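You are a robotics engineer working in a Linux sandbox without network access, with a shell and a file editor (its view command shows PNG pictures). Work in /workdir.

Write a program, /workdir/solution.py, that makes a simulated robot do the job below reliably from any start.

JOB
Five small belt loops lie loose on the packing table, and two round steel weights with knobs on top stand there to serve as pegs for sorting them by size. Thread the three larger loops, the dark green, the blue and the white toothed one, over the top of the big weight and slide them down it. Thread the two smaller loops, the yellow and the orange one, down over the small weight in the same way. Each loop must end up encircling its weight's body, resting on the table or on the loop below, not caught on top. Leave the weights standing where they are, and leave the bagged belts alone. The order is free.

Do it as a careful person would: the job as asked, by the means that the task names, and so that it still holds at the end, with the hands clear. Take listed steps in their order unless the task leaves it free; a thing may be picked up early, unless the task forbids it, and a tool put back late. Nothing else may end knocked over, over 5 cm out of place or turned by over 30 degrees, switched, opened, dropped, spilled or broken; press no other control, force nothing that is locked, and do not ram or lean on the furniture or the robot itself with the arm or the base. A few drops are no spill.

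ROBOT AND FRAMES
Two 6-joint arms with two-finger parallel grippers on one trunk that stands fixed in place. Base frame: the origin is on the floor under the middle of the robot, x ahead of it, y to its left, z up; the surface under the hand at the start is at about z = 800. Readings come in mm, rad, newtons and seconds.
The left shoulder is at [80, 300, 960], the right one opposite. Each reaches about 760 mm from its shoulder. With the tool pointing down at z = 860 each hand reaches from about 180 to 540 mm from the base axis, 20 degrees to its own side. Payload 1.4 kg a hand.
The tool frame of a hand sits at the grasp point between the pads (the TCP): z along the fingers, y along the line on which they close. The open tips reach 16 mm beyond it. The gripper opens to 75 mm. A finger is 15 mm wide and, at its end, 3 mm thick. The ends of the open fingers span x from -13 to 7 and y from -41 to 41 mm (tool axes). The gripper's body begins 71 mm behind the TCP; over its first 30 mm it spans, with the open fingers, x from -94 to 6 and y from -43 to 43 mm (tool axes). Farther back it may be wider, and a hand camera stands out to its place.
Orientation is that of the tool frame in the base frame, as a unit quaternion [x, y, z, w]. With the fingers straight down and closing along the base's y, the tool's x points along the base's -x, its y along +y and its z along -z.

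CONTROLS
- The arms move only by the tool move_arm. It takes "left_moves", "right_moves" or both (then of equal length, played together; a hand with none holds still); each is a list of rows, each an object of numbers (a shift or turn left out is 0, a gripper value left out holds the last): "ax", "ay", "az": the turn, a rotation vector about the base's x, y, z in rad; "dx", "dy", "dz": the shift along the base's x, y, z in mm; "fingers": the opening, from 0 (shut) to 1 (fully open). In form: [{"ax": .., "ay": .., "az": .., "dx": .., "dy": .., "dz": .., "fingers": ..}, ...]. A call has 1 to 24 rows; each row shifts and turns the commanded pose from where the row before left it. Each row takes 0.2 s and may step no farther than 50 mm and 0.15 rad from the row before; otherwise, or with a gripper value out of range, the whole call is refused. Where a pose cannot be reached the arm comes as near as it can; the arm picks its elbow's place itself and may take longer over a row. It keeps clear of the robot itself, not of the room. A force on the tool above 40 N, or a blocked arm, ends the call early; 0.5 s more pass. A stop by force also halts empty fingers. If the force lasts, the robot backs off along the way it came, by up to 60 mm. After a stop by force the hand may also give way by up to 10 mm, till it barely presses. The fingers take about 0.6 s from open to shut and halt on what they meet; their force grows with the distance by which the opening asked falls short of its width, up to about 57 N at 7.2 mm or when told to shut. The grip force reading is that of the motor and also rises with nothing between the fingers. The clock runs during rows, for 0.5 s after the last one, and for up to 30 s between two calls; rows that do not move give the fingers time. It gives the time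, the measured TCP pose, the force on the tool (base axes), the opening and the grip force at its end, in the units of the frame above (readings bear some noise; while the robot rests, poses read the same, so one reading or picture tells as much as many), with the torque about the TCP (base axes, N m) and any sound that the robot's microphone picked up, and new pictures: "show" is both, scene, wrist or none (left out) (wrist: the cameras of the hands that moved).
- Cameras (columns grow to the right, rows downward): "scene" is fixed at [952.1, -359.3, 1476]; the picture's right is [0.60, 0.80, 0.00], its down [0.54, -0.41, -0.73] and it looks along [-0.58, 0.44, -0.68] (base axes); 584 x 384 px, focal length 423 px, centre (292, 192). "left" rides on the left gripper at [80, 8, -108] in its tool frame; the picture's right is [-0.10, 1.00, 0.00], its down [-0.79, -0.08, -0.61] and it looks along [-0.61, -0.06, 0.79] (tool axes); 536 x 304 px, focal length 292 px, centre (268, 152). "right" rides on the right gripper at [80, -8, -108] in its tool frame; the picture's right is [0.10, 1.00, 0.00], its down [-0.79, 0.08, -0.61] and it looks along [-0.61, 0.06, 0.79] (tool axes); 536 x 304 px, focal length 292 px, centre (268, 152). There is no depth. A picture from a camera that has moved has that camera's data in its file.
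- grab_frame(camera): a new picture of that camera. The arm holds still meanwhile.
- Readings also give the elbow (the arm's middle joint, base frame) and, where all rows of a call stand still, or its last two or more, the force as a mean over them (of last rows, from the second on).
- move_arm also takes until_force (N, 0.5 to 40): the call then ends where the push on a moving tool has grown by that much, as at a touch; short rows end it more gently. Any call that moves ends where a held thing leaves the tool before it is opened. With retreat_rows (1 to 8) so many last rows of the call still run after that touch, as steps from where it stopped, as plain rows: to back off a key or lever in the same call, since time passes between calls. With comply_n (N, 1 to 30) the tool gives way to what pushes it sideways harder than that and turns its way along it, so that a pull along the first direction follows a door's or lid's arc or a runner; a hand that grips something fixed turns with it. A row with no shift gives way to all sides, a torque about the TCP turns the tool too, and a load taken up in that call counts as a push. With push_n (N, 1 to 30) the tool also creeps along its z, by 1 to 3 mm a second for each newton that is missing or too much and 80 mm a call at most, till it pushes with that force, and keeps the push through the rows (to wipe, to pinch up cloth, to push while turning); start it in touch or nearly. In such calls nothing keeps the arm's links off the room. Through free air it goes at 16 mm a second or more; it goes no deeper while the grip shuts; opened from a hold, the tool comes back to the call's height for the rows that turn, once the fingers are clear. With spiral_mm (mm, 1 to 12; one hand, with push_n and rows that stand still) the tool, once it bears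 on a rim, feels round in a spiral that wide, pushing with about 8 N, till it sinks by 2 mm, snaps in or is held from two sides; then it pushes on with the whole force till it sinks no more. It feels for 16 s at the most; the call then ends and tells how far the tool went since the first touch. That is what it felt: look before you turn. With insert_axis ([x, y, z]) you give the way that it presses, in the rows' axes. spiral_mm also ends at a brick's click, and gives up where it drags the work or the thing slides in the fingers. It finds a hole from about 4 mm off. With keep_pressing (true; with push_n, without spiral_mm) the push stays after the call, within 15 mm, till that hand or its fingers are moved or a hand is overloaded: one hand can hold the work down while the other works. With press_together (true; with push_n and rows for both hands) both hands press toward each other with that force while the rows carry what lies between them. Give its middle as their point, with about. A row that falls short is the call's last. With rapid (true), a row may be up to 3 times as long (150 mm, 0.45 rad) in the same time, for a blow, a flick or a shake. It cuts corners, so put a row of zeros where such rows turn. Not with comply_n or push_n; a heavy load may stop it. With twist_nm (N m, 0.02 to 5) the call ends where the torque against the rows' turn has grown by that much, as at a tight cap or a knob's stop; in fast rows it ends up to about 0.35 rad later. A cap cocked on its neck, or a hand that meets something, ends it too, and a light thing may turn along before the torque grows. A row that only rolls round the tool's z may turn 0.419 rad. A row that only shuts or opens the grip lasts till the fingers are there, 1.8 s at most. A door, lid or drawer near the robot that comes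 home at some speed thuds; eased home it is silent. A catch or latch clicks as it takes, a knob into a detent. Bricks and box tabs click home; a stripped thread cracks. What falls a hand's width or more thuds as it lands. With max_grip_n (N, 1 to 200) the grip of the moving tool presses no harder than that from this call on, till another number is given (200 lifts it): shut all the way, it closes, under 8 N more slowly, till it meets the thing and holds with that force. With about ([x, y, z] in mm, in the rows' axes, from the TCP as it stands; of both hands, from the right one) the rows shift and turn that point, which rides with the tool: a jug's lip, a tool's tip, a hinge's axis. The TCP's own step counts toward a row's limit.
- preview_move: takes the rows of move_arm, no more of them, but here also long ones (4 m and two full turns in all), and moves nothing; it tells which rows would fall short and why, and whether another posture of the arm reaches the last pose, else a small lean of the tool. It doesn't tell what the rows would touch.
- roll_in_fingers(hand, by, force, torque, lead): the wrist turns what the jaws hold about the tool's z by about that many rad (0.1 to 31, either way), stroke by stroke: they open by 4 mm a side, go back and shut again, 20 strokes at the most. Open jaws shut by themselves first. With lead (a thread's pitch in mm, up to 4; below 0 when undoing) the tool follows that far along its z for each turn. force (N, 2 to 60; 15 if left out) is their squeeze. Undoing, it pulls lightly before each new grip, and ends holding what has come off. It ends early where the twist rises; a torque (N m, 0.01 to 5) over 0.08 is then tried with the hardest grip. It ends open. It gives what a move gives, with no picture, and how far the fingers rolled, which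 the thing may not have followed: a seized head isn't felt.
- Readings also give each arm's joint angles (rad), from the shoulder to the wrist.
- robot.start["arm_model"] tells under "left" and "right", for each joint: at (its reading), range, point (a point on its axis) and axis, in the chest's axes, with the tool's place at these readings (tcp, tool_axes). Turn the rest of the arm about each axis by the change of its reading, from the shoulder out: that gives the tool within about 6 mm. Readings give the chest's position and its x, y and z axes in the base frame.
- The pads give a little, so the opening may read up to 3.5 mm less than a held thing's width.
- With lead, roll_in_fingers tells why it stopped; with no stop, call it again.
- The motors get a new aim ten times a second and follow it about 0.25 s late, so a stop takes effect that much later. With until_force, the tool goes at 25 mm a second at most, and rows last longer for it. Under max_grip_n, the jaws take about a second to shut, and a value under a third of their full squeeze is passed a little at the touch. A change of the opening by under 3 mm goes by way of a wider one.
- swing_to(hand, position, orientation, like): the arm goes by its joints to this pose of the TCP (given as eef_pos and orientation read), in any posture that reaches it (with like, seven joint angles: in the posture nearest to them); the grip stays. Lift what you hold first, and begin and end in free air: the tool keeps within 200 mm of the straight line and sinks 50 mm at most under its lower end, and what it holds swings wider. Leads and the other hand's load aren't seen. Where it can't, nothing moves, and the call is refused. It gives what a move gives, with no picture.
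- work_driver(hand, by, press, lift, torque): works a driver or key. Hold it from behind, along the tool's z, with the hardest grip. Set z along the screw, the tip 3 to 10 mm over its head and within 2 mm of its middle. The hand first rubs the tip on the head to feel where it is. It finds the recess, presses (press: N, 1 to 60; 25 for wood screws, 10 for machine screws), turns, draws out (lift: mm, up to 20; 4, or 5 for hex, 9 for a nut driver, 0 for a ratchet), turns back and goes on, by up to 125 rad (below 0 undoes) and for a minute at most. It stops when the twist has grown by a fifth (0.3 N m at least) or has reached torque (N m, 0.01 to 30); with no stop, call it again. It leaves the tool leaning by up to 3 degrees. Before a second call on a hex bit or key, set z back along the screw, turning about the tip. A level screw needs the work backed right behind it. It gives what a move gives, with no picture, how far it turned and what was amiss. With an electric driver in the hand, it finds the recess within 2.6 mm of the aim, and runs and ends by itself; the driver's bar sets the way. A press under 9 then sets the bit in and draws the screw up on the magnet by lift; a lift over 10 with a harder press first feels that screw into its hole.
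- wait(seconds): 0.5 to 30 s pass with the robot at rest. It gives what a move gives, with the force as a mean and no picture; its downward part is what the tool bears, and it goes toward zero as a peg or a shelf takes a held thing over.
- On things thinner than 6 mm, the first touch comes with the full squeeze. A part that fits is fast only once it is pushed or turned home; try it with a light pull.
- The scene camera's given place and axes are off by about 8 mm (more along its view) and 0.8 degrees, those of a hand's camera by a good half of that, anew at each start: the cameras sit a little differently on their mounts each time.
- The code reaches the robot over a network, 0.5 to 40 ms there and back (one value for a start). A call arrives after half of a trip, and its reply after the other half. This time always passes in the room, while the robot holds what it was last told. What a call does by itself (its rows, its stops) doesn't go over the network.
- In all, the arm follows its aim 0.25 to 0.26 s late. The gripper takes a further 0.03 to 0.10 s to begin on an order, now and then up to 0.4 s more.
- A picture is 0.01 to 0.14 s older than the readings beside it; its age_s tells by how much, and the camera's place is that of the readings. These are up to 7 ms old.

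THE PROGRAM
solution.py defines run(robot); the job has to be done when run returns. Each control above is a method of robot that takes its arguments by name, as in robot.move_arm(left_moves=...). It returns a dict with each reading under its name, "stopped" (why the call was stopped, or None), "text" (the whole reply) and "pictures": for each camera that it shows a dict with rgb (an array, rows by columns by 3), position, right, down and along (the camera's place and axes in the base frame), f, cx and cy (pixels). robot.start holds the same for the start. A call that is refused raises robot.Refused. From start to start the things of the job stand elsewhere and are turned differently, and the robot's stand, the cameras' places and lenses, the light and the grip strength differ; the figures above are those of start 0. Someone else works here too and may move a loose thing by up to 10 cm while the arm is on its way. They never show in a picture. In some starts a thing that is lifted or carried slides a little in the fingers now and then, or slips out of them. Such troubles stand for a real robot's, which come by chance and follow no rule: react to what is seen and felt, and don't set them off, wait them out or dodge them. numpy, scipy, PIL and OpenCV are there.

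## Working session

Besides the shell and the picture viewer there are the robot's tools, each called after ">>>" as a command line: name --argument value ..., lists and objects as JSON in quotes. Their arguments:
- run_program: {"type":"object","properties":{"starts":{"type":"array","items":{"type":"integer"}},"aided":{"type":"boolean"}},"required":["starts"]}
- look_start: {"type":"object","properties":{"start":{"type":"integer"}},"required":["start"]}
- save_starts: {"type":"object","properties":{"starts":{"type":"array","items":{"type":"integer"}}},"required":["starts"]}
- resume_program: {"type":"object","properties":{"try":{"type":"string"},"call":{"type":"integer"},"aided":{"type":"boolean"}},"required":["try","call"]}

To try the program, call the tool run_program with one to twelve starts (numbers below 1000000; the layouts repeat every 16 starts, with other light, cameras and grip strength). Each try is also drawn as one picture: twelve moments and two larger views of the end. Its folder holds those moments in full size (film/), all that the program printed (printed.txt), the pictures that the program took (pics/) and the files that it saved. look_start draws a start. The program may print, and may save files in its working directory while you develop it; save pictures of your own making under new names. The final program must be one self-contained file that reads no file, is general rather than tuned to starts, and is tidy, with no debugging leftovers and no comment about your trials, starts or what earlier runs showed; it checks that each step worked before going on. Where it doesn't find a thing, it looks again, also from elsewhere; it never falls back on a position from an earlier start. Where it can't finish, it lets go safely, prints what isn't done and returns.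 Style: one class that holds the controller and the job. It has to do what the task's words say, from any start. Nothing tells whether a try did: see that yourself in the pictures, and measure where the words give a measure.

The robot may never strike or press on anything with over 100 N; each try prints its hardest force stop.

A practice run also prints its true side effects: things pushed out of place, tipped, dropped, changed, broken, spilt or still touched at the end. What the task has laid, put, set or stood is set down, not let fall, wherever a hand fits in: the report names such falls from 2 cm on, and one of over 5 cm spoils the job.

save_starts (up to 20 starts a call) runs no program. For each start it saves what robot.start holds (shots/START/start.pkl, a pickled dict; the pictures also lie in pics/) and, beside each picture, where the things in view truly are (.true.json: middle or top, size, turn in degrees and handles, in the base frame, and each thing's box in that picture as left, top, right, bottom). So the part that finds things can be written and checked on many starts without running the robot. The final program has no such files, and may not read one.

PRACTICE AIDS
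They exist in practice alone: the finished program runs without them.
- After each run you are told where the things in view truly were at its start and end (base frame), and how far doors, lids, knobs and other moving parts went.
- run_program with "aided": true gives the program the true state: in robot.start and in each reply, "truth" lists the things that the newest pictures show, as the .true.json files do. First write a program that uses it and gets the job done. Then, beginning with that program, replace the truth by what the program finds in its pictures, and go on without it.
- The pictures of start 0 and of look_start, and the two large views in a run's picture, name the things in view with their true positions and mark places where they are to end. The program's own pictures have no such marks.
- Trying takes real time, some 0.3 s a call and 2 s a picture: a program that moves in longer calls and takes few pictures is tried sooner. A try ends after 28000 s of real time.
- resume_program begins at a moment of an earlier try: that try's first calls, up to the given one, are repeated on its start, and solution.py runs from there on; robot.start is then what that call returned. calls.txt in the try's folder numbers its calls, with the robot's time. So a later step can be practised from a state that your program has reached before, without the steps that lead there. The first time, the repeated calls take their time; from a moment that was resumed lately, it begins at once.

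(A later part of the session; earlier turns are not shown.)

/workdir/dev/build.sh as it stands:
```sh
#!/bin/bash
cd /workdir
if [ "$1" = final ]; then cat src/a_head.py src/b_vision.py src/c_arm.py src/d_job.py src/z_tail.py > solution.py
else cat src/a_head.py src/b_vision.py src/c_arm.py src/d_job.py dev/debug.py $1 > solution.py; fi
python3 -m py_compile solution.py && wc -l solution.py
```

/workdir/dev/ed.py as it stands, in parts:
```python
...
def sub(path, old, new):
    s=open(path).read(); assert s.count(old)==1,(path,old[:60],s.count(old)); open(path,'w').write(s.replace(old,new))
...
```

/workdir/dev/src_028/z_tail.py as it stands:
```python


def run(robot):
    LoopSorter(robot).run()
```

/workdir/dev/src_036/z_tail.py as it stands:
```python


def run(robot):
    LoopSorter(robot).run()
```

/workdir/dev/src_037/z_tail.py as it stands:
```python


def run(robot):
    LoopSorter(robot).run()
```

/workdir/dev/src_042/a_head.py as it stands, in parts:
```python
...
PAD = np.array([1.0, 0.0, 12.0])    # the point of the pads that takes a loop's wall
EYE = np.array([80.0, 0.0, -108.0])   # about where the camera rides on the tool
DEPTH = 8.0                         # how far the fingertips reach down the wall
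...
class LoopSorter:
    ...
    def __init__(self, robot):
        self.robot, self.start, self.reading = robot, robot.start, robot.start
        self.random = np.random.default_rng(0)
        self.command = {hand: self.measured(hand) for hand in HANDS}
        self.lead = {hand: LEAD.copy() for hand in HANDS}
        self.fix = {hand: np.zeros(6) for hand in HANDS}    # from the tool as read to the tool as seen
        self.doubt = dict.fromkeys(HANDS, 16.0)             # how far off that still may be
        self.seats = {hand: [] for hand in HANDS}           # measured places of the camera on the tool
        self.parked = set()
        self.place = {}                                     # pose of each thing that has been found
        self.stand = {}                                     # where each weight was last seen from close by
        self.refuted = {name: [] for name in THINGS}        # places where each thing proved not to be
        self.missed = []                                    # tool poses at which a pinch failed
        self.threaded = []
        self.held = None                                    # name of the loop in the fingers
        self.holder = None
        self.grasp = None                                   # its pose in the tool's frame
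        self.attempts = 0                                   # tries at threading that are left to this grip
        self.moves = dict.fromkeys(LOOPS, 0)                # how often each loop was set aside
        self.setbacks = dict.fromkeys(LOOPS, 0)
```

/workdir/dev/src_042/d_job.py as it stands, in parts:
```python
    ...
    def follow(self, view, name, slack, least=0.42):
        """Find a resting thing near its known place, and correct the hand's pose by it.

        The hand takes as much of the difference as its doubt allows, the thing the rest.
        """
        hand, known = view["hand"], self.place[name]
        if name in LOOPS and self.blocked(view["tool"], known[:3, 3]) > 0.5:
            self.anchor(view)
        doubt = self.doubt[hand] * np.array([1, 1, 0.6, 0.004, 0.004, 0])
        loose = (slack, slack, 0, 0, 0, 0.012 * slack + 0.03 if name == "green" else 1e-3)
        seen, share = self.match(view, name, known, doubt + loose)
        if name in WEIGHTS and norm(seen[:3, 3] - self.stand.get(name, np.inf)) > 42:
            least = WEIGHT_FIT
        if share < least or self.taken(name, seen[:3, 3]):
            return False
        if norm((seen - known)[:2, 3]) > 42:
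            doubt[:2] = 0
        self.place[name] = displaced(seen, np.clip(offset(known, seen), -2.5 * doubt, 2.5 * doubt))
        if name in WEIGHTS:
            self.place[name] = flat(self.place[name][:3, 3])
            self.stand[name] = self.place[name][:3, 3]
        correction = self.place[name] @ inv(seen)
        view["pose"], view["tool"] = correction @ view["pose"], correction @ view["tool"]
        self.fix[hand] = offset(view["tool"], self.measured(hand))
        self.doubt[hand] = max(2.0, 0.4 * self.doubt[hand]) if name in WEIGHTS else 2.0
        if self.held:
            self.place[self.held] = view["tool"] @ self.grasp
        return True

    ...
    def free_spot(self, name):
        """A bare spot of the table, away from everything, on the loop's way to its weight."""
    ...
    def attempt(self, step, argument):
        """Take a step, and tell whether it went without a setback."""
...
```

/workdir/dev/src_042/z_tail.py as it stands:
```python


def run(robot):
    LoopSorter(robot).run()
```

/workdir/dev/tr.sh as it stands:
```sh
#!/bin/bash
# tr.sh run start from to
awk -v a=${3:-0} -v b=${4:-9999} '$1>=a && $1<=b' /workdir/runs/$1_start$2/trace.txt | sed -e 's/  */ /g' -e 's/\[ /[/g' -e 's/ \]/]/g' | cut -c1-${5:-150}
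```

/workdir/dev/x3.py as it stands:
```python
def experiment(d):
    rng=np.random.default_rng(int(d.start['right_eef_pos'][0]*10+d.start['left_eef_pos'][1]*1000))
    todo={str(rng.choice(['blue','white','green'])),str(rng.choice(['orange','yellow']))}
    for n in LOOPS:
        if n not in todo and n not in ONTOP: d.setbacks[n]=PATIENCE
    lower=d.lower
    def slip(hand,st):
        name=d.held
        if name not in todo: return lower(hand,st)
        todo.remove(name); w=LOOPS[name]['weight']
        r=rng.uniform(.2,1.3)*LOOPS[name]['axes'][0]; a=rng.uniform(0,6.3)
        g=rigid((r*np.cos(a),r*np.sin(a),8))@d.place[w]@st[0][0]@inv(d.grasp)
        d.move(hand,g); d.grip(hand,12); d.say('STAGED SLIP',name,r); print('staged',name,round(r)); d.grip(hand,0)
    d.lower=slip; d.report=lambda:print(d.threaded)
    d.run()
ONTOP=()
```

```bash
cd /workdir; for s in 175 177; do awk '/CHOOSE green None/{f=1} f' runs/042_start$s/trace.txt | grep -v " match " | sed -e 's/  */ /g' -e 's/\[ /[/g' | cut -c1-150 | head -90; echo; done; dev/tr.sh 042 172 | grep -B14 -A3 SETBACK
```

```text
128 213.6 CHOOSE green None right lean 47 nu 30 excess 26
129 215.9 move r [682.8 -169.3 902.1] lean 47 hd 4 miss [3. -1.5 2.6] rot 0.5 F [-2.8, -0.1, 0.4] op 30.4 
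130 217.7 move r [682.8 -169.3 842.6] lean 47 hd 4 miss [0.5 -0.2 -0.5] rot 0.3 F [-1.0, 0.4, 1.2] op 30.4 
131 218.5 fix [-7. 9.8 4.5] [2.4 -0. -0. ]
132 220.8 move r [681.4 -168.5 809. ] lean 47 hd 2 miss [-2.1 -1.9 -8.2] rot 0.7 F [-9.4, -2.1, 1.8] op 30.4 T
133 221.7 move r [681.4 -168.5 822. ] lean 47 hd 2 miss [-2.6 0.4 1. ] rot 0.6 F [7.5, 2.0, -1.3] op 30.4 T
134 222.9 grip 0.0 -> 1.4
135 225.3 move r [684.4 -168.8 914.7] lean 48 hd 1 miss [0.1 0.3 2.8] rot 0.4 F [-4.9, -1.5, -1.1] op 1.4 
137 229.5 move r [442.2 68.4 916.2] lean 47 hd 34 miss [0.6 -2.8 -1.8] rot 0.1 F [3.6, 2.6, -1.1] op 1.3 
138 230.3 rel seen [-132.2 60.1 65.4] true [-133. 59. 66.] tilt 4.4 4 fix [-3. 8.3 -1.1] [2. 0.3 -0. ]
138 230.3 DESCENT green (array([0., 0., 74.]), 3.0) (array([0. , 0. , 52.1]), 3.0) (array([0. , 0. , 44.1]), 3.0)
139 232.9 move r [574.1 8.8 913. ] lean 51 hd 29 miss [-0.3 0.1 -2. ] rot 0.4 F [-2.1, -0.2, 0.7] op 1.4 
140 234.3 move r [574.1 8.8 893. ] lean 51 hd 29 miss [0. -0.2 -0.2] rot 0.3 F [1.0, 0.6, 2.3] op 1.3 
141 235.0 rel seen [-2.5 -3.5 50.6] true [0. -1. 50.] tilt 0.2 1 fix [-5.6 4.5 2.1] [2.3 -0.1 -0. ]
142 236.8 move r [574.3 8.8 893.1] lean 51 hd 30 miss [2.1 0.7 3.8] rot 0.7 F [-6.2, -3.0, 0.1] op 1.3 
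143 237.8 move r [574.3 8.8 893.1] lean 51 hd 30 miss [0.7 -0.2 0.7] rot 0.3 F [-2.1, -0.4, -3.0] op 1.3 
144 238.6 rel seen [0.4 -1.5 45.3] true [2. 1. 45.] tilt 0.4 1 fix [-4.6 3.2 0.8] [2.3 -0. -0. ]
145 240.2 move r [574.5 9.2 893. ] lean 51 hd 30 miss [0.6 1.2 -0.9] rot 0.3 F [1.8, 1.2, -4.3] op 1.3 
146 241.8 move r [574.5 9.2 871.1] lean 51 hd 30 miss [-2.7 -3.3 -12.7] rot 1.4 F [-1.2, -1.8, 2.8] op 1.4 
146 241.8 SETBACK the green loop caught on the big weight
147 243.3 move r [577.3 12.5 913.3] lean 52 hd 30 miss [-1. -0.2 0.2] rot 0.3 F [0.0, -1.3, -2.5] op 1.4 
148 245.1 move r [442.2 68.4 916.3] lean 47 hd 34 miss [-1. -2.6 -2.3] rot 0.6 F [2.9, 4.0, -0.4] op 1.3 
149 245.8 rel seen [-133.1 66.7 69.8] true [-134. 66. 70.] tilt 3.8 3 fix [-3.1 8.5 -1.3] [2.1 0.3 -0. ]
149 245.8 DESCENT green (array([0., 0., 74.]), 3.0) (array([0. , 0. , 52.1]), 3.0) (array([0. , 0. , 44.1]), 3.0)
150 248.4 move r [574.5 8.9 912.9] lean 51 hd 30 miss [0.6 1.6 3.7] rot 0.5 F [-6.2, -4.6, -0.3] op 1.4 
151 249.6 move r [574.5 8.9 892.9] lean 51 hd 30 miss [0.8 -0.1 3.4] rot 0.5 F [0.2, 0.6, 2.0] op 1.3 
152 250.4 rel seen [-2.2 -5.2 47. ] true [0. -3. 47.] tilt 0.2 1 fix [-4.2 3.1 2. ] [2.3 -0. -0. ]
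153 252.4 move r [574.7 8.8 893. ] lean 51 hd 30 miss [0.5 3.7 5.3] rot 0.6 F [-5.2, -3.9, -0.3] op 1.3 
154 253.4 move r [574.7 8.8 893. ] lean 51 hd 30 miss [-0. 3.2 3.2] rot 0.4 F [0.4, -0.2, -3.3] op 1.3 
155 254.4 move r [574.7 8.8 893. ] lean 51 hd 30 miss [-1. 2.2 0.7] rot 0.4 F [1.0, -0.6, -3.1] op 1.3 
156 255.4 move r [574.7 8.8 893. ] lean 51 hd 30 miss [-0.2 0.2 -1.5] rot 0.2 F [0.6, 0.6, -1.4] op 1.3 
157 256.1 rel seen [0.8 -0.9 48.2] true [3. 1. 48.] tilt 0.2 1 fix [-4. 2.7 1.1] [2.3 -0.1 -0. ]
158 258.5 move r [574.3 9.1 871.1] lean 51 hd 30 miss [-4.4 -2.2 -12.9] rot 1.7 F [-1.3, -1.3, 5.2] op 1.4 
158 258.5 SETBACK the green loop caught on the big weight
159 259.9 move r [578.7 11.2 913.4] lean 53 hd 30 miss [-1.4 -0.4 -2.6] rot 0.7 F [0.5, -0.2, -2.5] op 1.4 
160 261.7 move r [442.2 68.4 916.2] lean 47 hd 34 miss [0.6 1.8 3.6] rot 0.5 F [3.1, 3.1, -0.3] op 1.3 
161 262.5 rel seen [-136.1 62.3 62.9] true [-136. 62. 63.] tilt 4.7 4 fix [-3.5 8.2 -1.4] [2.2 0.1 -0. ]
161 262.5 DESCENT green (array([0., 0., 74.]), 3.0) (array([0. , 0. , 52.1]), 3.0) (array([0. , 0. , 44.1]), 3.0)
162 264.2 move r [442. 72.1 917.1] lean 46 hd 34 miss [-0.2 0.4 2.4] rot 0.3 F [0.2, -0.4, -1.6] op 1.3 
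163 266.0 move r [574.2 8.9 913.2] lean 51 hd 30 miss [0.6 1.9 1.5] rot 0.3 F [-5.0, -2.5, -0.1] op 1.4 
164 267.2 move r [574.2 8.9 893.2] lean 51 hd 30 miss [1.5 1.2 2.4] rot 0.7 F [-0.1, -0.5, 1.7] op 1.3 
165 268.0 rel seen [-2.8 -5.9 48.5] true [-1. -4. 48.] tilt 0.4 0 fix [-4.5 3.5 1.9] [2.3 -0.2 -0. ]
166 269.7 move r [574.4 8.9 892.8] lean 51 hd 30 miss [0.3 2.6 3. ] rot 0.4 F [-5.1, -3.3, 0.5] op 1.3 
167 270.7 move r [574.4 8.9 892.8] lean 51 hd 30 miss [-2.6 1.2 -3.1] rot 0.3 F [-1.5, -2.1, -1.5] op 1.3 
168 271.7 move r [574.4 8.9 892.8] lean 51 hd 30 miss [-1.8 0.5 -2.4] rot 0.3 F [4.9, 2.5, 0.9] op 1.3 
169 272.7 move r [574.4 8.9 892.8] lean 51 hd 30 miss [-0.5 1. 5. ] rot 0.3 F [-8.4, -6.0, 0.9] op 1.3 
170 273.4 rel seen [-0.1 -2.6 40.2] true [2. 0. 40.] tilt 0.8 0 fix [-3.8 2.8 1.9] [2.2 -0.1 -0. ]
171 275.4 move r [574.9 9.4 892.9] lean 51 hd 30 miss [-1.1 -0.9 1.2] rot 0.2 F [-0.2, -0.8, -2.4] op 1.3 
172 276.3 move r [574.9 9.4 892.9] lean 51 hd 30 miss [0.3 -0. 0.3] rot 0.2 F [7.2, 3.7, 0.4] op 1.3 
173 277.9 move r [574.9 9.4 871. ] lean 51 hd 30 miss [1.4 -0.2 3. ] rot 0.2 F [0.9, -0.1, 0.9] op 1.3 
174 278.7 rel seen [-1.9 0.1 22.4] true [0. 2. 22.] tilt 0.5 0 fix [-4. 2.5 2.2] [2.2 -0. -0. ]
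175 280.4 move r [575.1 9.3 871.3] lean 51 hd 30 miss [-0.7 1.1 -0.8] rot 0.1 F [6.3, 3.5, -2.2] op 1.4 
176 281.7 move r [575.1 9.3 859.3] lean 51 hd 30 miss [0.4 -0.7 -4.1] rot 0.2 F [-2.1, -1.6, 4.3] op 1.4 T
177 282.5 rel seen [-0.6 1.2 18.3] true [2. 3. 18.] tilt 0.6 1 fix [-4. 2.9 2.3] [2.3 -0.1 -0. ]
178 284.2 grip 6.4 -> 6.7
179 285.6 move r [574.7 10.5 875.6] lean 51 hd 31 miss [-0.7 -1.6 -1. ] rot 0.4 F [0.9, -0.1, -2.3] op 6.7 T
181 288.0 move r [575.4 12.2 901.4] lean 52 hd 31 miss [-2.1 -0.4 0. ] rot 0.3 F [1.0, -0.4, -1.8] op 6.7 
182 289.8 move r [513.3 4.7 903.4] lean 30 hd 34 miss [1.4 -1.9 -1.2] rot 0.4 F [-3.7, -2.7, -0.6] op 74.8 
183 290.6 fix [-2. 5.5 -0.6] [2.5 -0.1 -0. ]
184 295.4 move r [300. -380. 950.] lean 0 hd -17 miss [-0.6 -0.3 -0.6] rot 0.6 F [-3.7, 1.7, -2.4] op 74.8 
185 295.4 end real 775 leads {'left': [[1.0, 5.0, 11.0, 1.0, 3.0, 3.0], [-7.0, -17.0, -0.0, -6.0, -3.0, -9.0]], 'right': [[6.0, 13.0, 6.0, 2.0, 8.0, 6

134 215.7 CHOOSE green None right lean 47 nu 40 excess 65
135 215.7 CHOOSE green [460. 95. 803.] right lean 44 nu 70 excess 44
136 219.2 move r [672.6 -112.1 902.4] lean 44 hd 35 miss [-1.6 -1.9 -3.2] rot 0.7 F [2.7, 1.4, -0.4] op 30.0 
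137 221.2 move r [672.6 -112.1 843. ] lean 44 hd 35 miss [0.3 -0.6 -3. ] rot 0.3 F [1.0, 0.3, 3.3] op 30.0 
138 221.9 fix [5.1 -1.9 -10.6] [-1.7 3.3 -0. ]
139 224.4 move r [672.6 -112.2 809.4] lean 44 hd 36 miss [-0.3 -1. -6.9] rot 0.6 F [3.4, 1.1, 4.6] op 29.8 T
140 225.4 move r [672.6 -112.2 820.8] lean 44 hd 36 miss [1.7 0.6 0.8] rot 0.5 F [-5.0, -0.4, -2.0] op 30.0 T
141 226.5 grip 0.0 -> 1.4
142 229.0 move r [674.1 -113. 915. ] lean 44 hd 36 miss [-0.8 0.5 -3.4] rot 0.4 F [2.6, 0.3, 0.0] op 1.4 
145 234.3 move r [491.6 -128.7 916.5] lean 43 hd -47 miss [0.7 -1.3 2.7] rot 0.6 F [-0.1, -0.4, 0.1] op 1.4 
146 236.5 move r [491.6 -128.7 837.5] lean 43 hd -47 miss [0.3 -0.3 1.1] rot 0.4 F [0.3, 1.4, 0.8] op 1.4 
147 238.0 move r [491.6 -128.7 815.5] lean 43 hd -47 miss [-0.3 0.1 -1.9] rot 0.2 F [0.3, 1.2, 3.9] op 1.4 T
148 239.2 grip 6.4 -> 7.1
149 240.7 move r [491.8 -128.7 829.3] lean 43 hd -48 miss [0.1 -0.5 -1.3] rot 0.4 F [0.1, -0.4, -1.7] op 7.1 T
150 241.4 TRUTH green [700.0, -120.0, 902.0] -> [487.0, -166.0, 806.0] tilt 0
151 243.9 move r [491.7 -128.2 902.9] lean 43 hd -47 miss [0.6 0.7 -0.2] rot 0.4 F [0.3, 0.3, -2.0] op 7.1 
152 247.8 move r [468.3 -167.2 902. ] lean 0 hd 18 miss [0.7 -1.8 -0.5] rot 0.2 F [-3.0, 0.2, 0.3] op 75.0 
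153 248.6 fix [3.9 2.5 0.3] [-1.5 3.6 -0. ]
153 248.6 CHOOSE green None right lean 35 nu 30 excess 1
154 252.1 move r [495.9 -196.4 903.1] lean 35 hd -1 miss [0.8 -0.4 -1.7] rot 0.3 F [3.8, 1.1, -0.6] op 29.5 
155 254.0 move r [495.9 -196.4 843.7] lean 35 hd -1 miss [0.8 -0.2 -0.5] rot 0.5 F [-1.5, 0.2, 2.3] op 29.5 
156 254.8 fix [2.6 2.4 -7.3] [-1.3 3.2 -0. ]
157 256.0 move r [495.9 -196.4 844.1] lean 35 hd -1 miss [2.7 0.7 1.2] rot 0.7 F [0.7, 0.7, -3.7] op 29.5 
158 258.1 move r [495.9 -196.4 810.1] lean 35 hd -1 miss [0.5 -0.6 -6.9] rot 0.4 F [-2.6, -0.8, 7.7] op 29.5 T
159 259.1 move r [495.9 -196.4 822. ] lean 35 hd -1 miss [0.5 0.6 1. ] rot 0.3 F [5.1, 1.9, -2.1] op 29.5 T
160 260.2 grip 0.0 -> 1.4
161 262.6 move r [495.4 -197.2 916.2] lean 35 hd -1 miss [-0.6 -0.3 0.2] rot 0.2 F [-0.7, -1.0, -3.1] op 1.4 
163 265.9 move r [466.1 38.5 913.8] lean 35 hd 31 miss [-0.5 -0.7 -0.2] rot 0.2 F [-6.9, -7.6, -2.5] op 1.4 
164 266.6 rel seen [-129.4 51.5 64.1] true [-131. 50. 64.] tilt 1.6 2 fix [6.3 -0.5 -11.2] [-2.8 2.5 -0.1]
164 266.6 DESCENT green (array([2.5, -2. , 74. ]), 2.9) (array([2.5, -2. , 52.1]), 2.9) (array([2.5, -2. , 44.1]), 2.9)
165 269.2 move r [595.2 -22.9 913. ] lean 34 hd 15 miss [-0.9 0.4 1. ] rot 0.5 F [-13.8, -7.5, -3.7] op 1.4 
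166 270.4 move r [595.2 -22.9 893. ] lean 34 hd 15 miss [0.2 0.4 1.9] rot 0.8 F [12.2, 6.6, 2.4] op 1.4 
167 271.1 rel seen [-3.9 0. 44.7] true [-5. 0. 46.] tilt 1.3 1 fix [0.4 2. -12.3] [-2.2 2.8 -0. ]
168 273.2 move r [595. -22.8 892.9] lean 34 hd 14 miss [-0.9 -0.9 -4.8] rot 0.6 F [-5.6, -2.4, -0.1] op 1.4 
169 274.0 rel seen [3.5 -0.6 52.8] true [3. -1. 54.] tilt 0.4 0 fix [0.4 2.5 -11.2] [-2.3 2.9 -0. ]
170 275.9 move r [595. -22.9 893. ] lean 34 hd 14 miss [0.5 0.6 0.3] rot 0.3 F [14.0, 8.4, 1.8] op 1.3 
171 277.5 move r [595. -22.9 871.1] lean 34 hd 14 miss [0.6 -1.4 -11.2] rot 0.7 F [-0.9, -1.2, 4.7] op 1.4 
171 277.5 SETBACK the green loop caught on the big weight
172 278.9 move r [594.4 -21.5 913.2] lean 34 hd 15 miss [0.3 0.5 2.4] rot 0.3 F [-7.4, -4.1, -1.8] op 1.3 
173 280.6 move r [466.1 38.5 913.6] lean 35 hd 31 miss [2.4 0.7 0.7] rot 0.3 F [4.9, 4.0, -0.4] op 1.3 
174 281.4 rel seen [-131.2 50.2 66. ] true [-133. 49. 66.] tilt 1.2 1 fix [5.6 0.1 -12. ] [-2.9 2.7 -0. ]
174 281.4 DESCENT green (array([3. , -2.5, 74. ]), 2.8) (array([3. , -2.5, 52.1]), 2.8) (array([3. , -2.5, 44.1]), 2.8)
175 284.4 move r [595.6 -23.1 912.9] lean 34 hd 14 miss [3.3 1.4 8.9] rot 1.1 F [-5.0, -2.7, -3.0] op 1.3 
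176 285.6 move r [595.6 -23.1 892.9] lean 34 hd 14 miss [1.3 0.1 5.4] rot 0.6 F [8.2, 4.3, 0.9] op 1.3 
177 286.3 rel seen [-4. -0.3 42.2] true [-5. 0. 43.] tilt 0.7 1 fix [0.2 2.3 -12.4] [-2.2 2.7 -0. ]
178 288.4 move r [595.5 -23.3 892.7] lean 34 hd 14 miss [-1.1 -1.3 -1.3] rot 0.3 F [-7.3, -4.2, -1.6] op 1.3 
179 289.3 move r [595.5 -23.3 892.7] lean 34 hd 14 miss [-0.5 -1. 1.4] rot 0.1 F [8.2, 4.1, -0.5] op 1.3 
180 290.1 rel seen [3.5 -1.6 45.7] true [3. -2. 47.] tilt 0.3 0 fix [0.2 2. -12.5] [-2.3 2.9 -0. ]
181 292.3 move r [595.4 -23.6 871. ] lean 34 hd 14 miss [-2.1 -0.3 -12.5] rot 0.8 F [8.5, 4.7, 4.2] op 1.3 
181 292.3 SETBACK the green loop caught on the big weight
182 293.7 move r [597.5 -23.2 913.3] lean 34 hd 14 miss [-1. 0.2 -2.2] rot 0.5 F [-4.5, -3.1, -1.5] op 1.3 
183 295.4 move r [466.1 38.5 913.4] lean 35 hd 31 miss [-0.6 -1.5 -1. ] rot 0.0 F [5.1, 4.7, 2.0] op 1.3 
184 296.2 rel seen [-127.6 52.8 68.4] true [-130. 51. 69.] tilt 1.2 1 fix [6.1 -0.3 -12.6] [-3. 2.6 -0.1]
184 296.2 DESCENT green (array([3. , -2.5, 74. ]), 2.8) (array([3. , -2.5, 52.1]), 2.8) (array([3. , -2.5, 44.1]), 2.8)
185 299.1 move r [595.5 -23.4 912.8] lean 34 hd 14 miss [2. 2. 6.9] rot 1.1 F [-12.8, -6.8, -5.3] op 1.3 
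186 300.2 move r [595.5 -23.4 892.8] lean 34 hd 14 miss [0.6 -1.3 1. ] rot 0.3 F [6.8, 3.5, 0.7] op 1.3 
187 301.0 rel seen [-2.4 -0.1 46.9] true [-3. 0. 48.] tilt 0.8 1 fix [1.4 0.7 -12.3] [-2.5 2.9 -0. ]
188 302.7 move r [595.4 -23.4 892.9] lean 34 hd 14 miss [-1.4 -1.6 -4. ] rot 0.5 F [-8.8, -3.7, -1.2] op 1.3 
189 303.7 move r [595.4 -23.4 892.9] lean 34 hd 14 miss [-0.1 0. 3.4] rot 0.2 F [9.8, 5.7, 1.1] op 1.3 
190 304.4 rel seen [1.8 -1. 43.7] true [1. -1. 45.] tilt 0.2 0 fix [0.2 2. -12.2] [-2.3 2.9 -0. ]
191 306.3 move r [595.4 -23.7 892.9] lean 34 hd 14 miss [0.5 -0.8 -3.6] rot 0.3 F [-1.4, -1.0, -1.5] op 1.3 
192 308.1 move r [595.4 -23.7 871. ] lean 34 hd 14 miss [0.5 0.9 4. ] rot 0.4 F [-3.0, -1.8, 0.1] op 1.3 
193 308.8 rel seen [3.2 -3.7 23.6] true [3. -3. 24.] tilt 0.6 0 fix [1.2 2.3 -10.5] [-2.2 2.9 -0. ]
194 311.0 move r [595.3 -23.3 858.8] lean 34 hd 12 miss [-0.7 -1.3 -3.7] rot 0.5 F [7.6, 3.9, 5.6] op 1.3 T
195 311.7 rel seen [4.3 -3.9 17.8] true [4. -3. 18.] tilt 0.7 0 fix [2. -0.6 -10.4] [-2. 2.8 -0. ]
196 313.7 grip 6.3 -> 6.6
197 315.2 move r [596.8 -24.8 874.6] lean 34 hd 13 miss [-1.3 1. 0. ] rot 0.2 F [-8.0, -4.9, -1.2] op 6.6 T
199 317.7 move r [598.1 -25.7 903.2] lean 35 hd 13 miss [-2.1 -0.3 -1.3] rot 0.3 F [-7.4, -4.4, -1.6] op 6.6 
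200 319.4 move r [522.6 -23.6 903.5] lean 24 hd 31 miss [0.2 0.2 0.1] rot 0.2 F [5.7, 3.1, 1.1] op 75.0 
201 320.2 fix [2.6 0. -10.3] [-2.1 2.6 -0. ]
202 324.8 move r [300. -380. 950.] lean 0 hd -17 miss [1.3 -0.2 -2.6] rot 0.7 F [0.2, -0.4, -2.0] op 75.0 
203 324.8 end real 810 leads {'left': [[4.0, 11.0, 2.0, 10.0, 4.0, 6.0], [1.0, -11.0, -17.0, -2.0, -4.0, -1.0]], 'right': [[-0.0, 13.0, 16.0, -2.0, 4.

 38 60.6 fix [-3.5 -11.8 -3.5] [-1.2 2.5 -0.]
 38 60.6 match v14 yellow 0.59 [-19.6 3.8 -0.8] [0.1 0. -0.] n 54 sp 15.0
 38 60.6 CHOOSE white None right lean 35 nu 40 excess 11
 39 64.3 move r [338.2 -15.4 903.1] lean 35 hd 50 miss [0.5 0.3 -1.6] rot 0.5 F [2.8, 2.2, 0.0] op 30.2 
 40 66.1 move r [338.2 -15.4 847.1] lean 35 hd 50 miss [0.7 0.9 1.4] rot 0.4 F [0.3, 0.1, 1.4] op 30.2 
 41 66.8 match v15 white 0.65 [5.6 0.1 5.6] [-0.4 -1.3 0.] n 133 sp 7.8
 41 66.8 fix [-8.2 -12.1 -8.1] [-0.8 3.8 -0.]
 42 68.6 move r [338.2 -15.4 847.1] lean 35 hd 50 miss [-3.8 -3.3 -4.9] rot 0.9 F [2.6, 1.9, -1.3] op 30.2 
 43 69.6 move r [338.2 -15.4 847.1] lean 35 hd 50 miss [3.1 2.1 4.] rot 1.1 F [-4.0, -2.7, 0.8] op 30.2 
 44 70.6 move r [338.2 -15.4 847.1] lean 35 hd 50 miss [-1.6 -1.2 -2.3] rot 0.4 F [0.0, -0.6, -2.5] op 30.2 
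 45 72.9 move r [338.2 -15.4 810.1] lean 35 hd 50 miss [0.6 -0.7 -6.6] rot 0.2 F [-1.8, -2.0, 9.8] op 30.0 T
 46 74.1 move r [338.2 -15.4 824.7] lean 35 hd 50 miss [0.1 1.2 0.8] rot 0.1 F [-0.9, 0.5, -2.5] op 30.2 T
 47 75.2 grip 0.0 -> 0.0
 48 76.4 grip 30.0 -> 30.0
 48 76.4 SETBACK the fingers did not close on the wall of the white loop
 49 78.6 move r [340.1 -15. 903.1] lean 35 hd 50 miss [-0.9 -1. -2.7] rot 0.4 F [2.8, 2.0, -1.4] op 30.0 
 50 81.0 move r [353.6 -50.1 902.] lean 0 hd 40 miss [-0.1 1.4 0.7] rot 0.3 F [-4.8, -3.1, -1.5] op 74.6 
 51 81.7 TRUTH white [379.0, -34.0, 808.0] -> [396.0, -131.0, 808.0] tilt 0
```

```bash
cd /workdir; cat > /tmp/e.py <<'EOF'
exec(open('dev/ed.py').read())
sub(A,'''EYE = np.array([80.0, 0.0, -108.0])   # about''','''EYE = np.array([80, 0, -108])       # about''')
sub(D,'''        if self.held:
            self.attempt(self.set_aside, self.free_spot(self.held))
''','''        self.attempts = 0
        for _ in range(3):
            if self.held:
                self.attempt(self.advance, self.held)
''')
EOF
python3 /tmp/e.py; sed -n 28,52p src/a_head.py; sed -n 1,185p src/d_job.py; python3 -m pyflakes --version
```

```text
                      knob=18.7 * scale, rims=RIMS * scale)
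           for name, scale in (("big", 1.0), ("small", 0.585))}
THINGS = {**LOOPS, **WEIGHTS}

UP = np.array([0.0, 0.0, 1.0])
DOWN = np.diag([-1.0, 1.0, -1.0, 1.0])
TIP = np.array([7.0, 0.0, 16.0])    # the corner of the fingertips that is lowest when the tool leans
PAD = np.array([1.0, 0.0, 12.0])    # the point of the pads that takes a loop's wall
EYE = np.array([80, 0, -108])       # about where the camera rides on the tool
DEPTH = 8.0                         # how far the fingertips reach down the wall
GAPE = 30.0                         # opening with which the fingers straddle a wall
EASE = 5.0                          # by how much they open to let go
OPEN = 75.0
TRAVEL = TABLE + 86                 # height at which the tool and its load pass over everything
SLIDE = 8.0                         # room under a carried loop, in case it slides in the fingers
LEANS = np.radians([0, 6, 12, 18, 24, 30, 35, 40, 44, 47])
REACH = 740.0                       # distance from a shoulder up to which things are looked for
WEIGHT_FIT = 0.58                   # share of its outline that must fit for a weight in a new place
NEVER = 1000.0                      # cost of what cannot be done
PATIENCE = 10                       # setbacks after which a loop is given up
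STEPS = 90                          # steps after which the job is given up

SCALE = np.array([1, 1, 1, 80, 80, 80])    # weighs shifts against turns
JOINTS = [0, 1, 3, 4, 5, 6]
# How far a joint's command runs ahead of it against friction, turning up and down; a first guess.

    # ---------------------------------------------------------------- finding things

    def snapshot(self, hand):
        self.play(hand, [{"dx": 0.0}], show="wrist")
        return self.view(self.reading["pictures"][hand], hand)

    def scene(self):
        return self.view(self.robot.grab_frame(camera="scene")["pictures"]["scene"])

    def forget(self, name):
        del self.place[name]
        if name in self.threaded:
            self.threaded.remove(name)

    def follow(self, view, name, slack, least=0.42):
        """Find a resting thing near its known place, and correct the hand's pose by it.

        The hand takes as much of the difference as its doubt allows, the thing the rest.
        """
        hand, known = view["hand"], self.place[name]
        if name in LOOPS and self.blocked(view["tool"], known[:3, 3]) > 0.5:
            self.anchor(view)
        doubt = self.doubt[hand] * np.array([1, 1, 0.6, 0.004, 0.004, 0])
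        loose = (slack, slack, 0, 0, 0, 0.012 * slack + 0.03 if name == "green" else 1e-3)
        seen, share = self.match(view, name, known, doubt + loose)
        if name in WEIGHTS and norm(seen[:3, 3] - self.stand.get(name, np.inf)) > 42:
            least = WEIGHT_FIT
        if share < least or self.taken(name, seen[:3, 3]):
            return False
        if norm((seen - known)[:2, 3]) > 42:
            doubt[:2] = 0
        self.place[name] = displaced(seen, np.clip(offset(known, seen), -2.5 * doubt, 2.5 * doubt))
        if name in WEIGHTS:
            self.place[name] = flat(self.place[name][:3, 3])
            self.stand[name] = self.place[name][:3, 3]
        correction = self.place[name] @ inv(seen)
        view["pose"], view["tool"] = correction @ view["pose"], correction @ view["tool"]
        self.fix[hand] = offset(view["tool"], self.measured(hand))
        self.doubt[hand] = max(2.0, 0.4 * self.doubt[hand]) if name in WEIGHTS else 2.0
        if self.held:
            self.place[self.held] = view["tool"] @ self.grasp
        return True

    def anchor(self, view):
        """Correct the hand's pose by the weights that its camera sees."""
        for weight in WEIGHTS:
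            if weight in self.place:
                self.follow(view, weight, slack=2)

    def follow_held(self, view):
        """Measure how the held loop sits in the fingers."""
        name = self.held
        for shift, turn in ((5, 0.06), (10, 0.25)):
            spread = [shift] * 3 + [turn, turn, 1.5 * turn if name == "green" else 1e-3]
            seen, share = self.match(view, name, self.place[name], spread)
            if share > 0.45:
                self.place[name], self.grasp = seen, inv(view["tool"]) @ seen
                return
        raise Setback(f"the {name} loop is not seen in the fingers")

    def follow_others(self, view, name):
        """Bring the places of the loose things around one thing up to date."""
        for other, place in self.place.items():
            near = norm(place[:2, 3] - self.place[name][:2, 3]) < 170
            loose = other not in (name, self.held, *self.threaded)
            if near and loose and self.exposure(view, other, place) > 0.5:
                spread = (15, 15, 2, 0.01, 0.01, 0.1 if other == "green" else 1e-3)
                seen, share = self.match(view, other, place, spread)
                if share > 0.55 and not self.taken(other, seen[:3, 3]):
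                    self.place[other] = rigid((seen - place)[:3, 3] * (1, 1, 0)) @ place

    def guesses(self, view, name):
        """Groups of poses in which a thing may be, with their spread: level ones, then propped ones."""
        radius, oval = THINGS[name]["axes"][0], name == "green"
        yaws, turn = np.radians(np.arange(0, 180 if oval else 1, 30)), 0.3 if oval else 1e-3
        spots = ([self.stand[name]] if name in self.stand else []) + self.candidates(view, name)
        lift, lean = (8, 0.04) if view["hand"] else (4, 0.01)
        for spot in spots:
            yield flat(spot, yaws), (14, 14, lift, lean, lean, turn)
        if view["hand"] and name in LOOPS:
            ways = np.radians(np.arange(0, 360, 60))
            leans = np.r_[[0 * UP], 0.8 * np.c_[np.cos(ways), np.sin(ways), 0 * ways]]
            turns = rigid(turn=np.outer(yaws[::2], UP))[:, None]
            for spot in spots[:3]:
                ray = view["pose"][:3, 3] - spot
                poses = rigid(spot + 0.7 * radius * ray / ray[2], leans) @ turns
                yield poses.reshape(-1, 4, 4), (14, 14, 14, 0.2, 0.2, max(turn, 0.1))

    def possible(self, name, pose):
        """Whether a thing can be there: the spot is not ruled out, and a loop cuts into no weight."""
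        if name in LOOPS:
            wall = apply(pose, np.vstack([self.rim(name) + UP * z for z in (2, LOOPS[name]["height"])]))
            if self.clearance(wall, [weight for weight in WEIGHTS if weight in self.place]) < -5:
                return False
        return not self.ruled_out(name, pose[:3, 3])

    def propped(self, name, pose):
        """Whether a loop seems to be off the table, and there is something that could hold it there."""
        if tilt(pose) < 0.17 and pose[2, 3] < TABLE + 10:
            return False
        beneath = apply(pose, self.rim(name)) * (1, 1, 0) + (TABLE + 3) * UP
        others = [other for other in self.place if other != name]
        return self.clearance(beneath, others) < 5 or not set(WEIGHTS) <= set(others)

    def discover(self, view, name):
        """Look for a thing all over the table and note its place; tells whether it was found."""
        if view["hand"] and name in LOOPS:
            self.anchor(view)
        best, share = None, 0.45 if name in LOOPS else WEIGHT_FIT
        for poses, spread in self.guesses(view, name):
            for pose, fit in (self.match(view, name, pose, spread) for pose in poses):
                if name in WEIGHTS or not view["hand"] or not self.propped(name, pose):
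                    pose = flat(pose[:3, 3], heading(pose))
                if fit > share and self.possible(name, pose) and self.exposure(view, name, pose) > 0.3:
                    best, share = pose, fit
            if share > 0.63:
                break
        if best is not None:
            self.place[name] = best
        return best is not None

    def blocked(self, tools, spot):
        """How much, from 0 to 1, a weight stands between a spot and the camera at these tool poses."""
        target = flat(spot, height=10)[:3, 3]
        sight = target + np.linspace(0, 1, 25)[:, None] * (apply(tools, EYE[None]) - target)
        weights = [weight for weight in WEIGHTS
                   if weight in self.place and norm((self.place[weight][:3, 3] - target)[:2]) > 40]
        return ramp(self.clearance(sight, weights), 25, -15)

    def vantage(self, hand, spot, lift=0.0):
        """The most upright pose from which the hand's camera has a clear view of a spot."""
        lean, twist = lattice(LEANS, (0, -0.3, 0.3, -0.6, 0.6)).T
        back = 30 + (80 + 1.4 * lift) * np.sin(lean) + 0.5 * lift
        aside = (45 + 65 * np.sin(lean)) * (np.sign(self.grasp[1, 3]) if hand == self.holder else 0)
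        over = flat(spot, self.bearing(hand, spot) + twist, TRAVEL - TABLE + lift)
        poses = over @ rigid(np.c_[-back, aside, 0 * back]) @ leaning(lean) @ rigid(-TIP)
        cost = self.solve(hand, displaced(poses, -self.fix[hand]), 0.1)[1] + 10 * lean
        cost += 15 * np.abs(twist) + 60 * self.blocked(poses, spot)
        if hand == self.holder:
            cost -= 60 * (poses @ self.grasp)[:, 2, 2] + 10 * lean
        return poses[cost.argmin()]

    def inspect(self, hand, name):
        """Take the hand's camera to a thing, and after it if it has been moved."""
        for lift, least in ((0, 0.55), (40, 0.5), (0, 0.42)):
            sought = self.place[name]
            self.travel(hand, self.vantage(hand, sought[:3, 3], lift), None if self.held else OPEN)
            view = self.snapshot(hand)
            if self.held:
                self.follow_held(view)
            if self.follow(view, name, 8, least):
                self.follow_others(view, name)
                return view
            if not self.discover(view, name):
                self.discover(self.scene(), name)
            self.doubt[hand] = max(self.doubt[hand], 10.0)
        self.refuted[name].append(sought)
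        if self.ruled_out(name, self.place[name][:3, 3]):
            self.forget(name)
        raise Setback(f"the {name} {'loop' if name in LOOPS else 'weight'} is not where it was")

    def survey(self, names):
        """Find those of the things whose place is unknown: in the scene, else with the hands."""
        spots = [(spot, 20) for spot in self.stand.values()]
        spots += [(np.array([x, y]), 90) for y in (100, -100, 300, -300) for x in (450, 640)]
        for spot, lift in [(None, 0)] + spots:
            if all(name in self.place for name in names):
                return
            if spot is None:
                for hand in HANDS:
                    self.park(hand)
                view = self.scene()
            else:
                hand = nearer(spot)
                self.travel(hand, self.vantage(hand, spot, lift), OPEN)
                view = self.snapshot(hand)
            for name in THINGS:
                if name not in self.place:
                    self.discover(view, name)
        if not all(name in self.place for name in names):
            self.refuted = {name: [] for name in THINGS}
            raise Setback("not found: " + ", ".join(name for name in names if name not in self.place))
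    # ---------------------------------------------------------------- planning
python3.13: No module named pyflakes
```

```bash
cd /workdir; dev/build.sh dev/x3.py
```

```text
1207 solution.py
```

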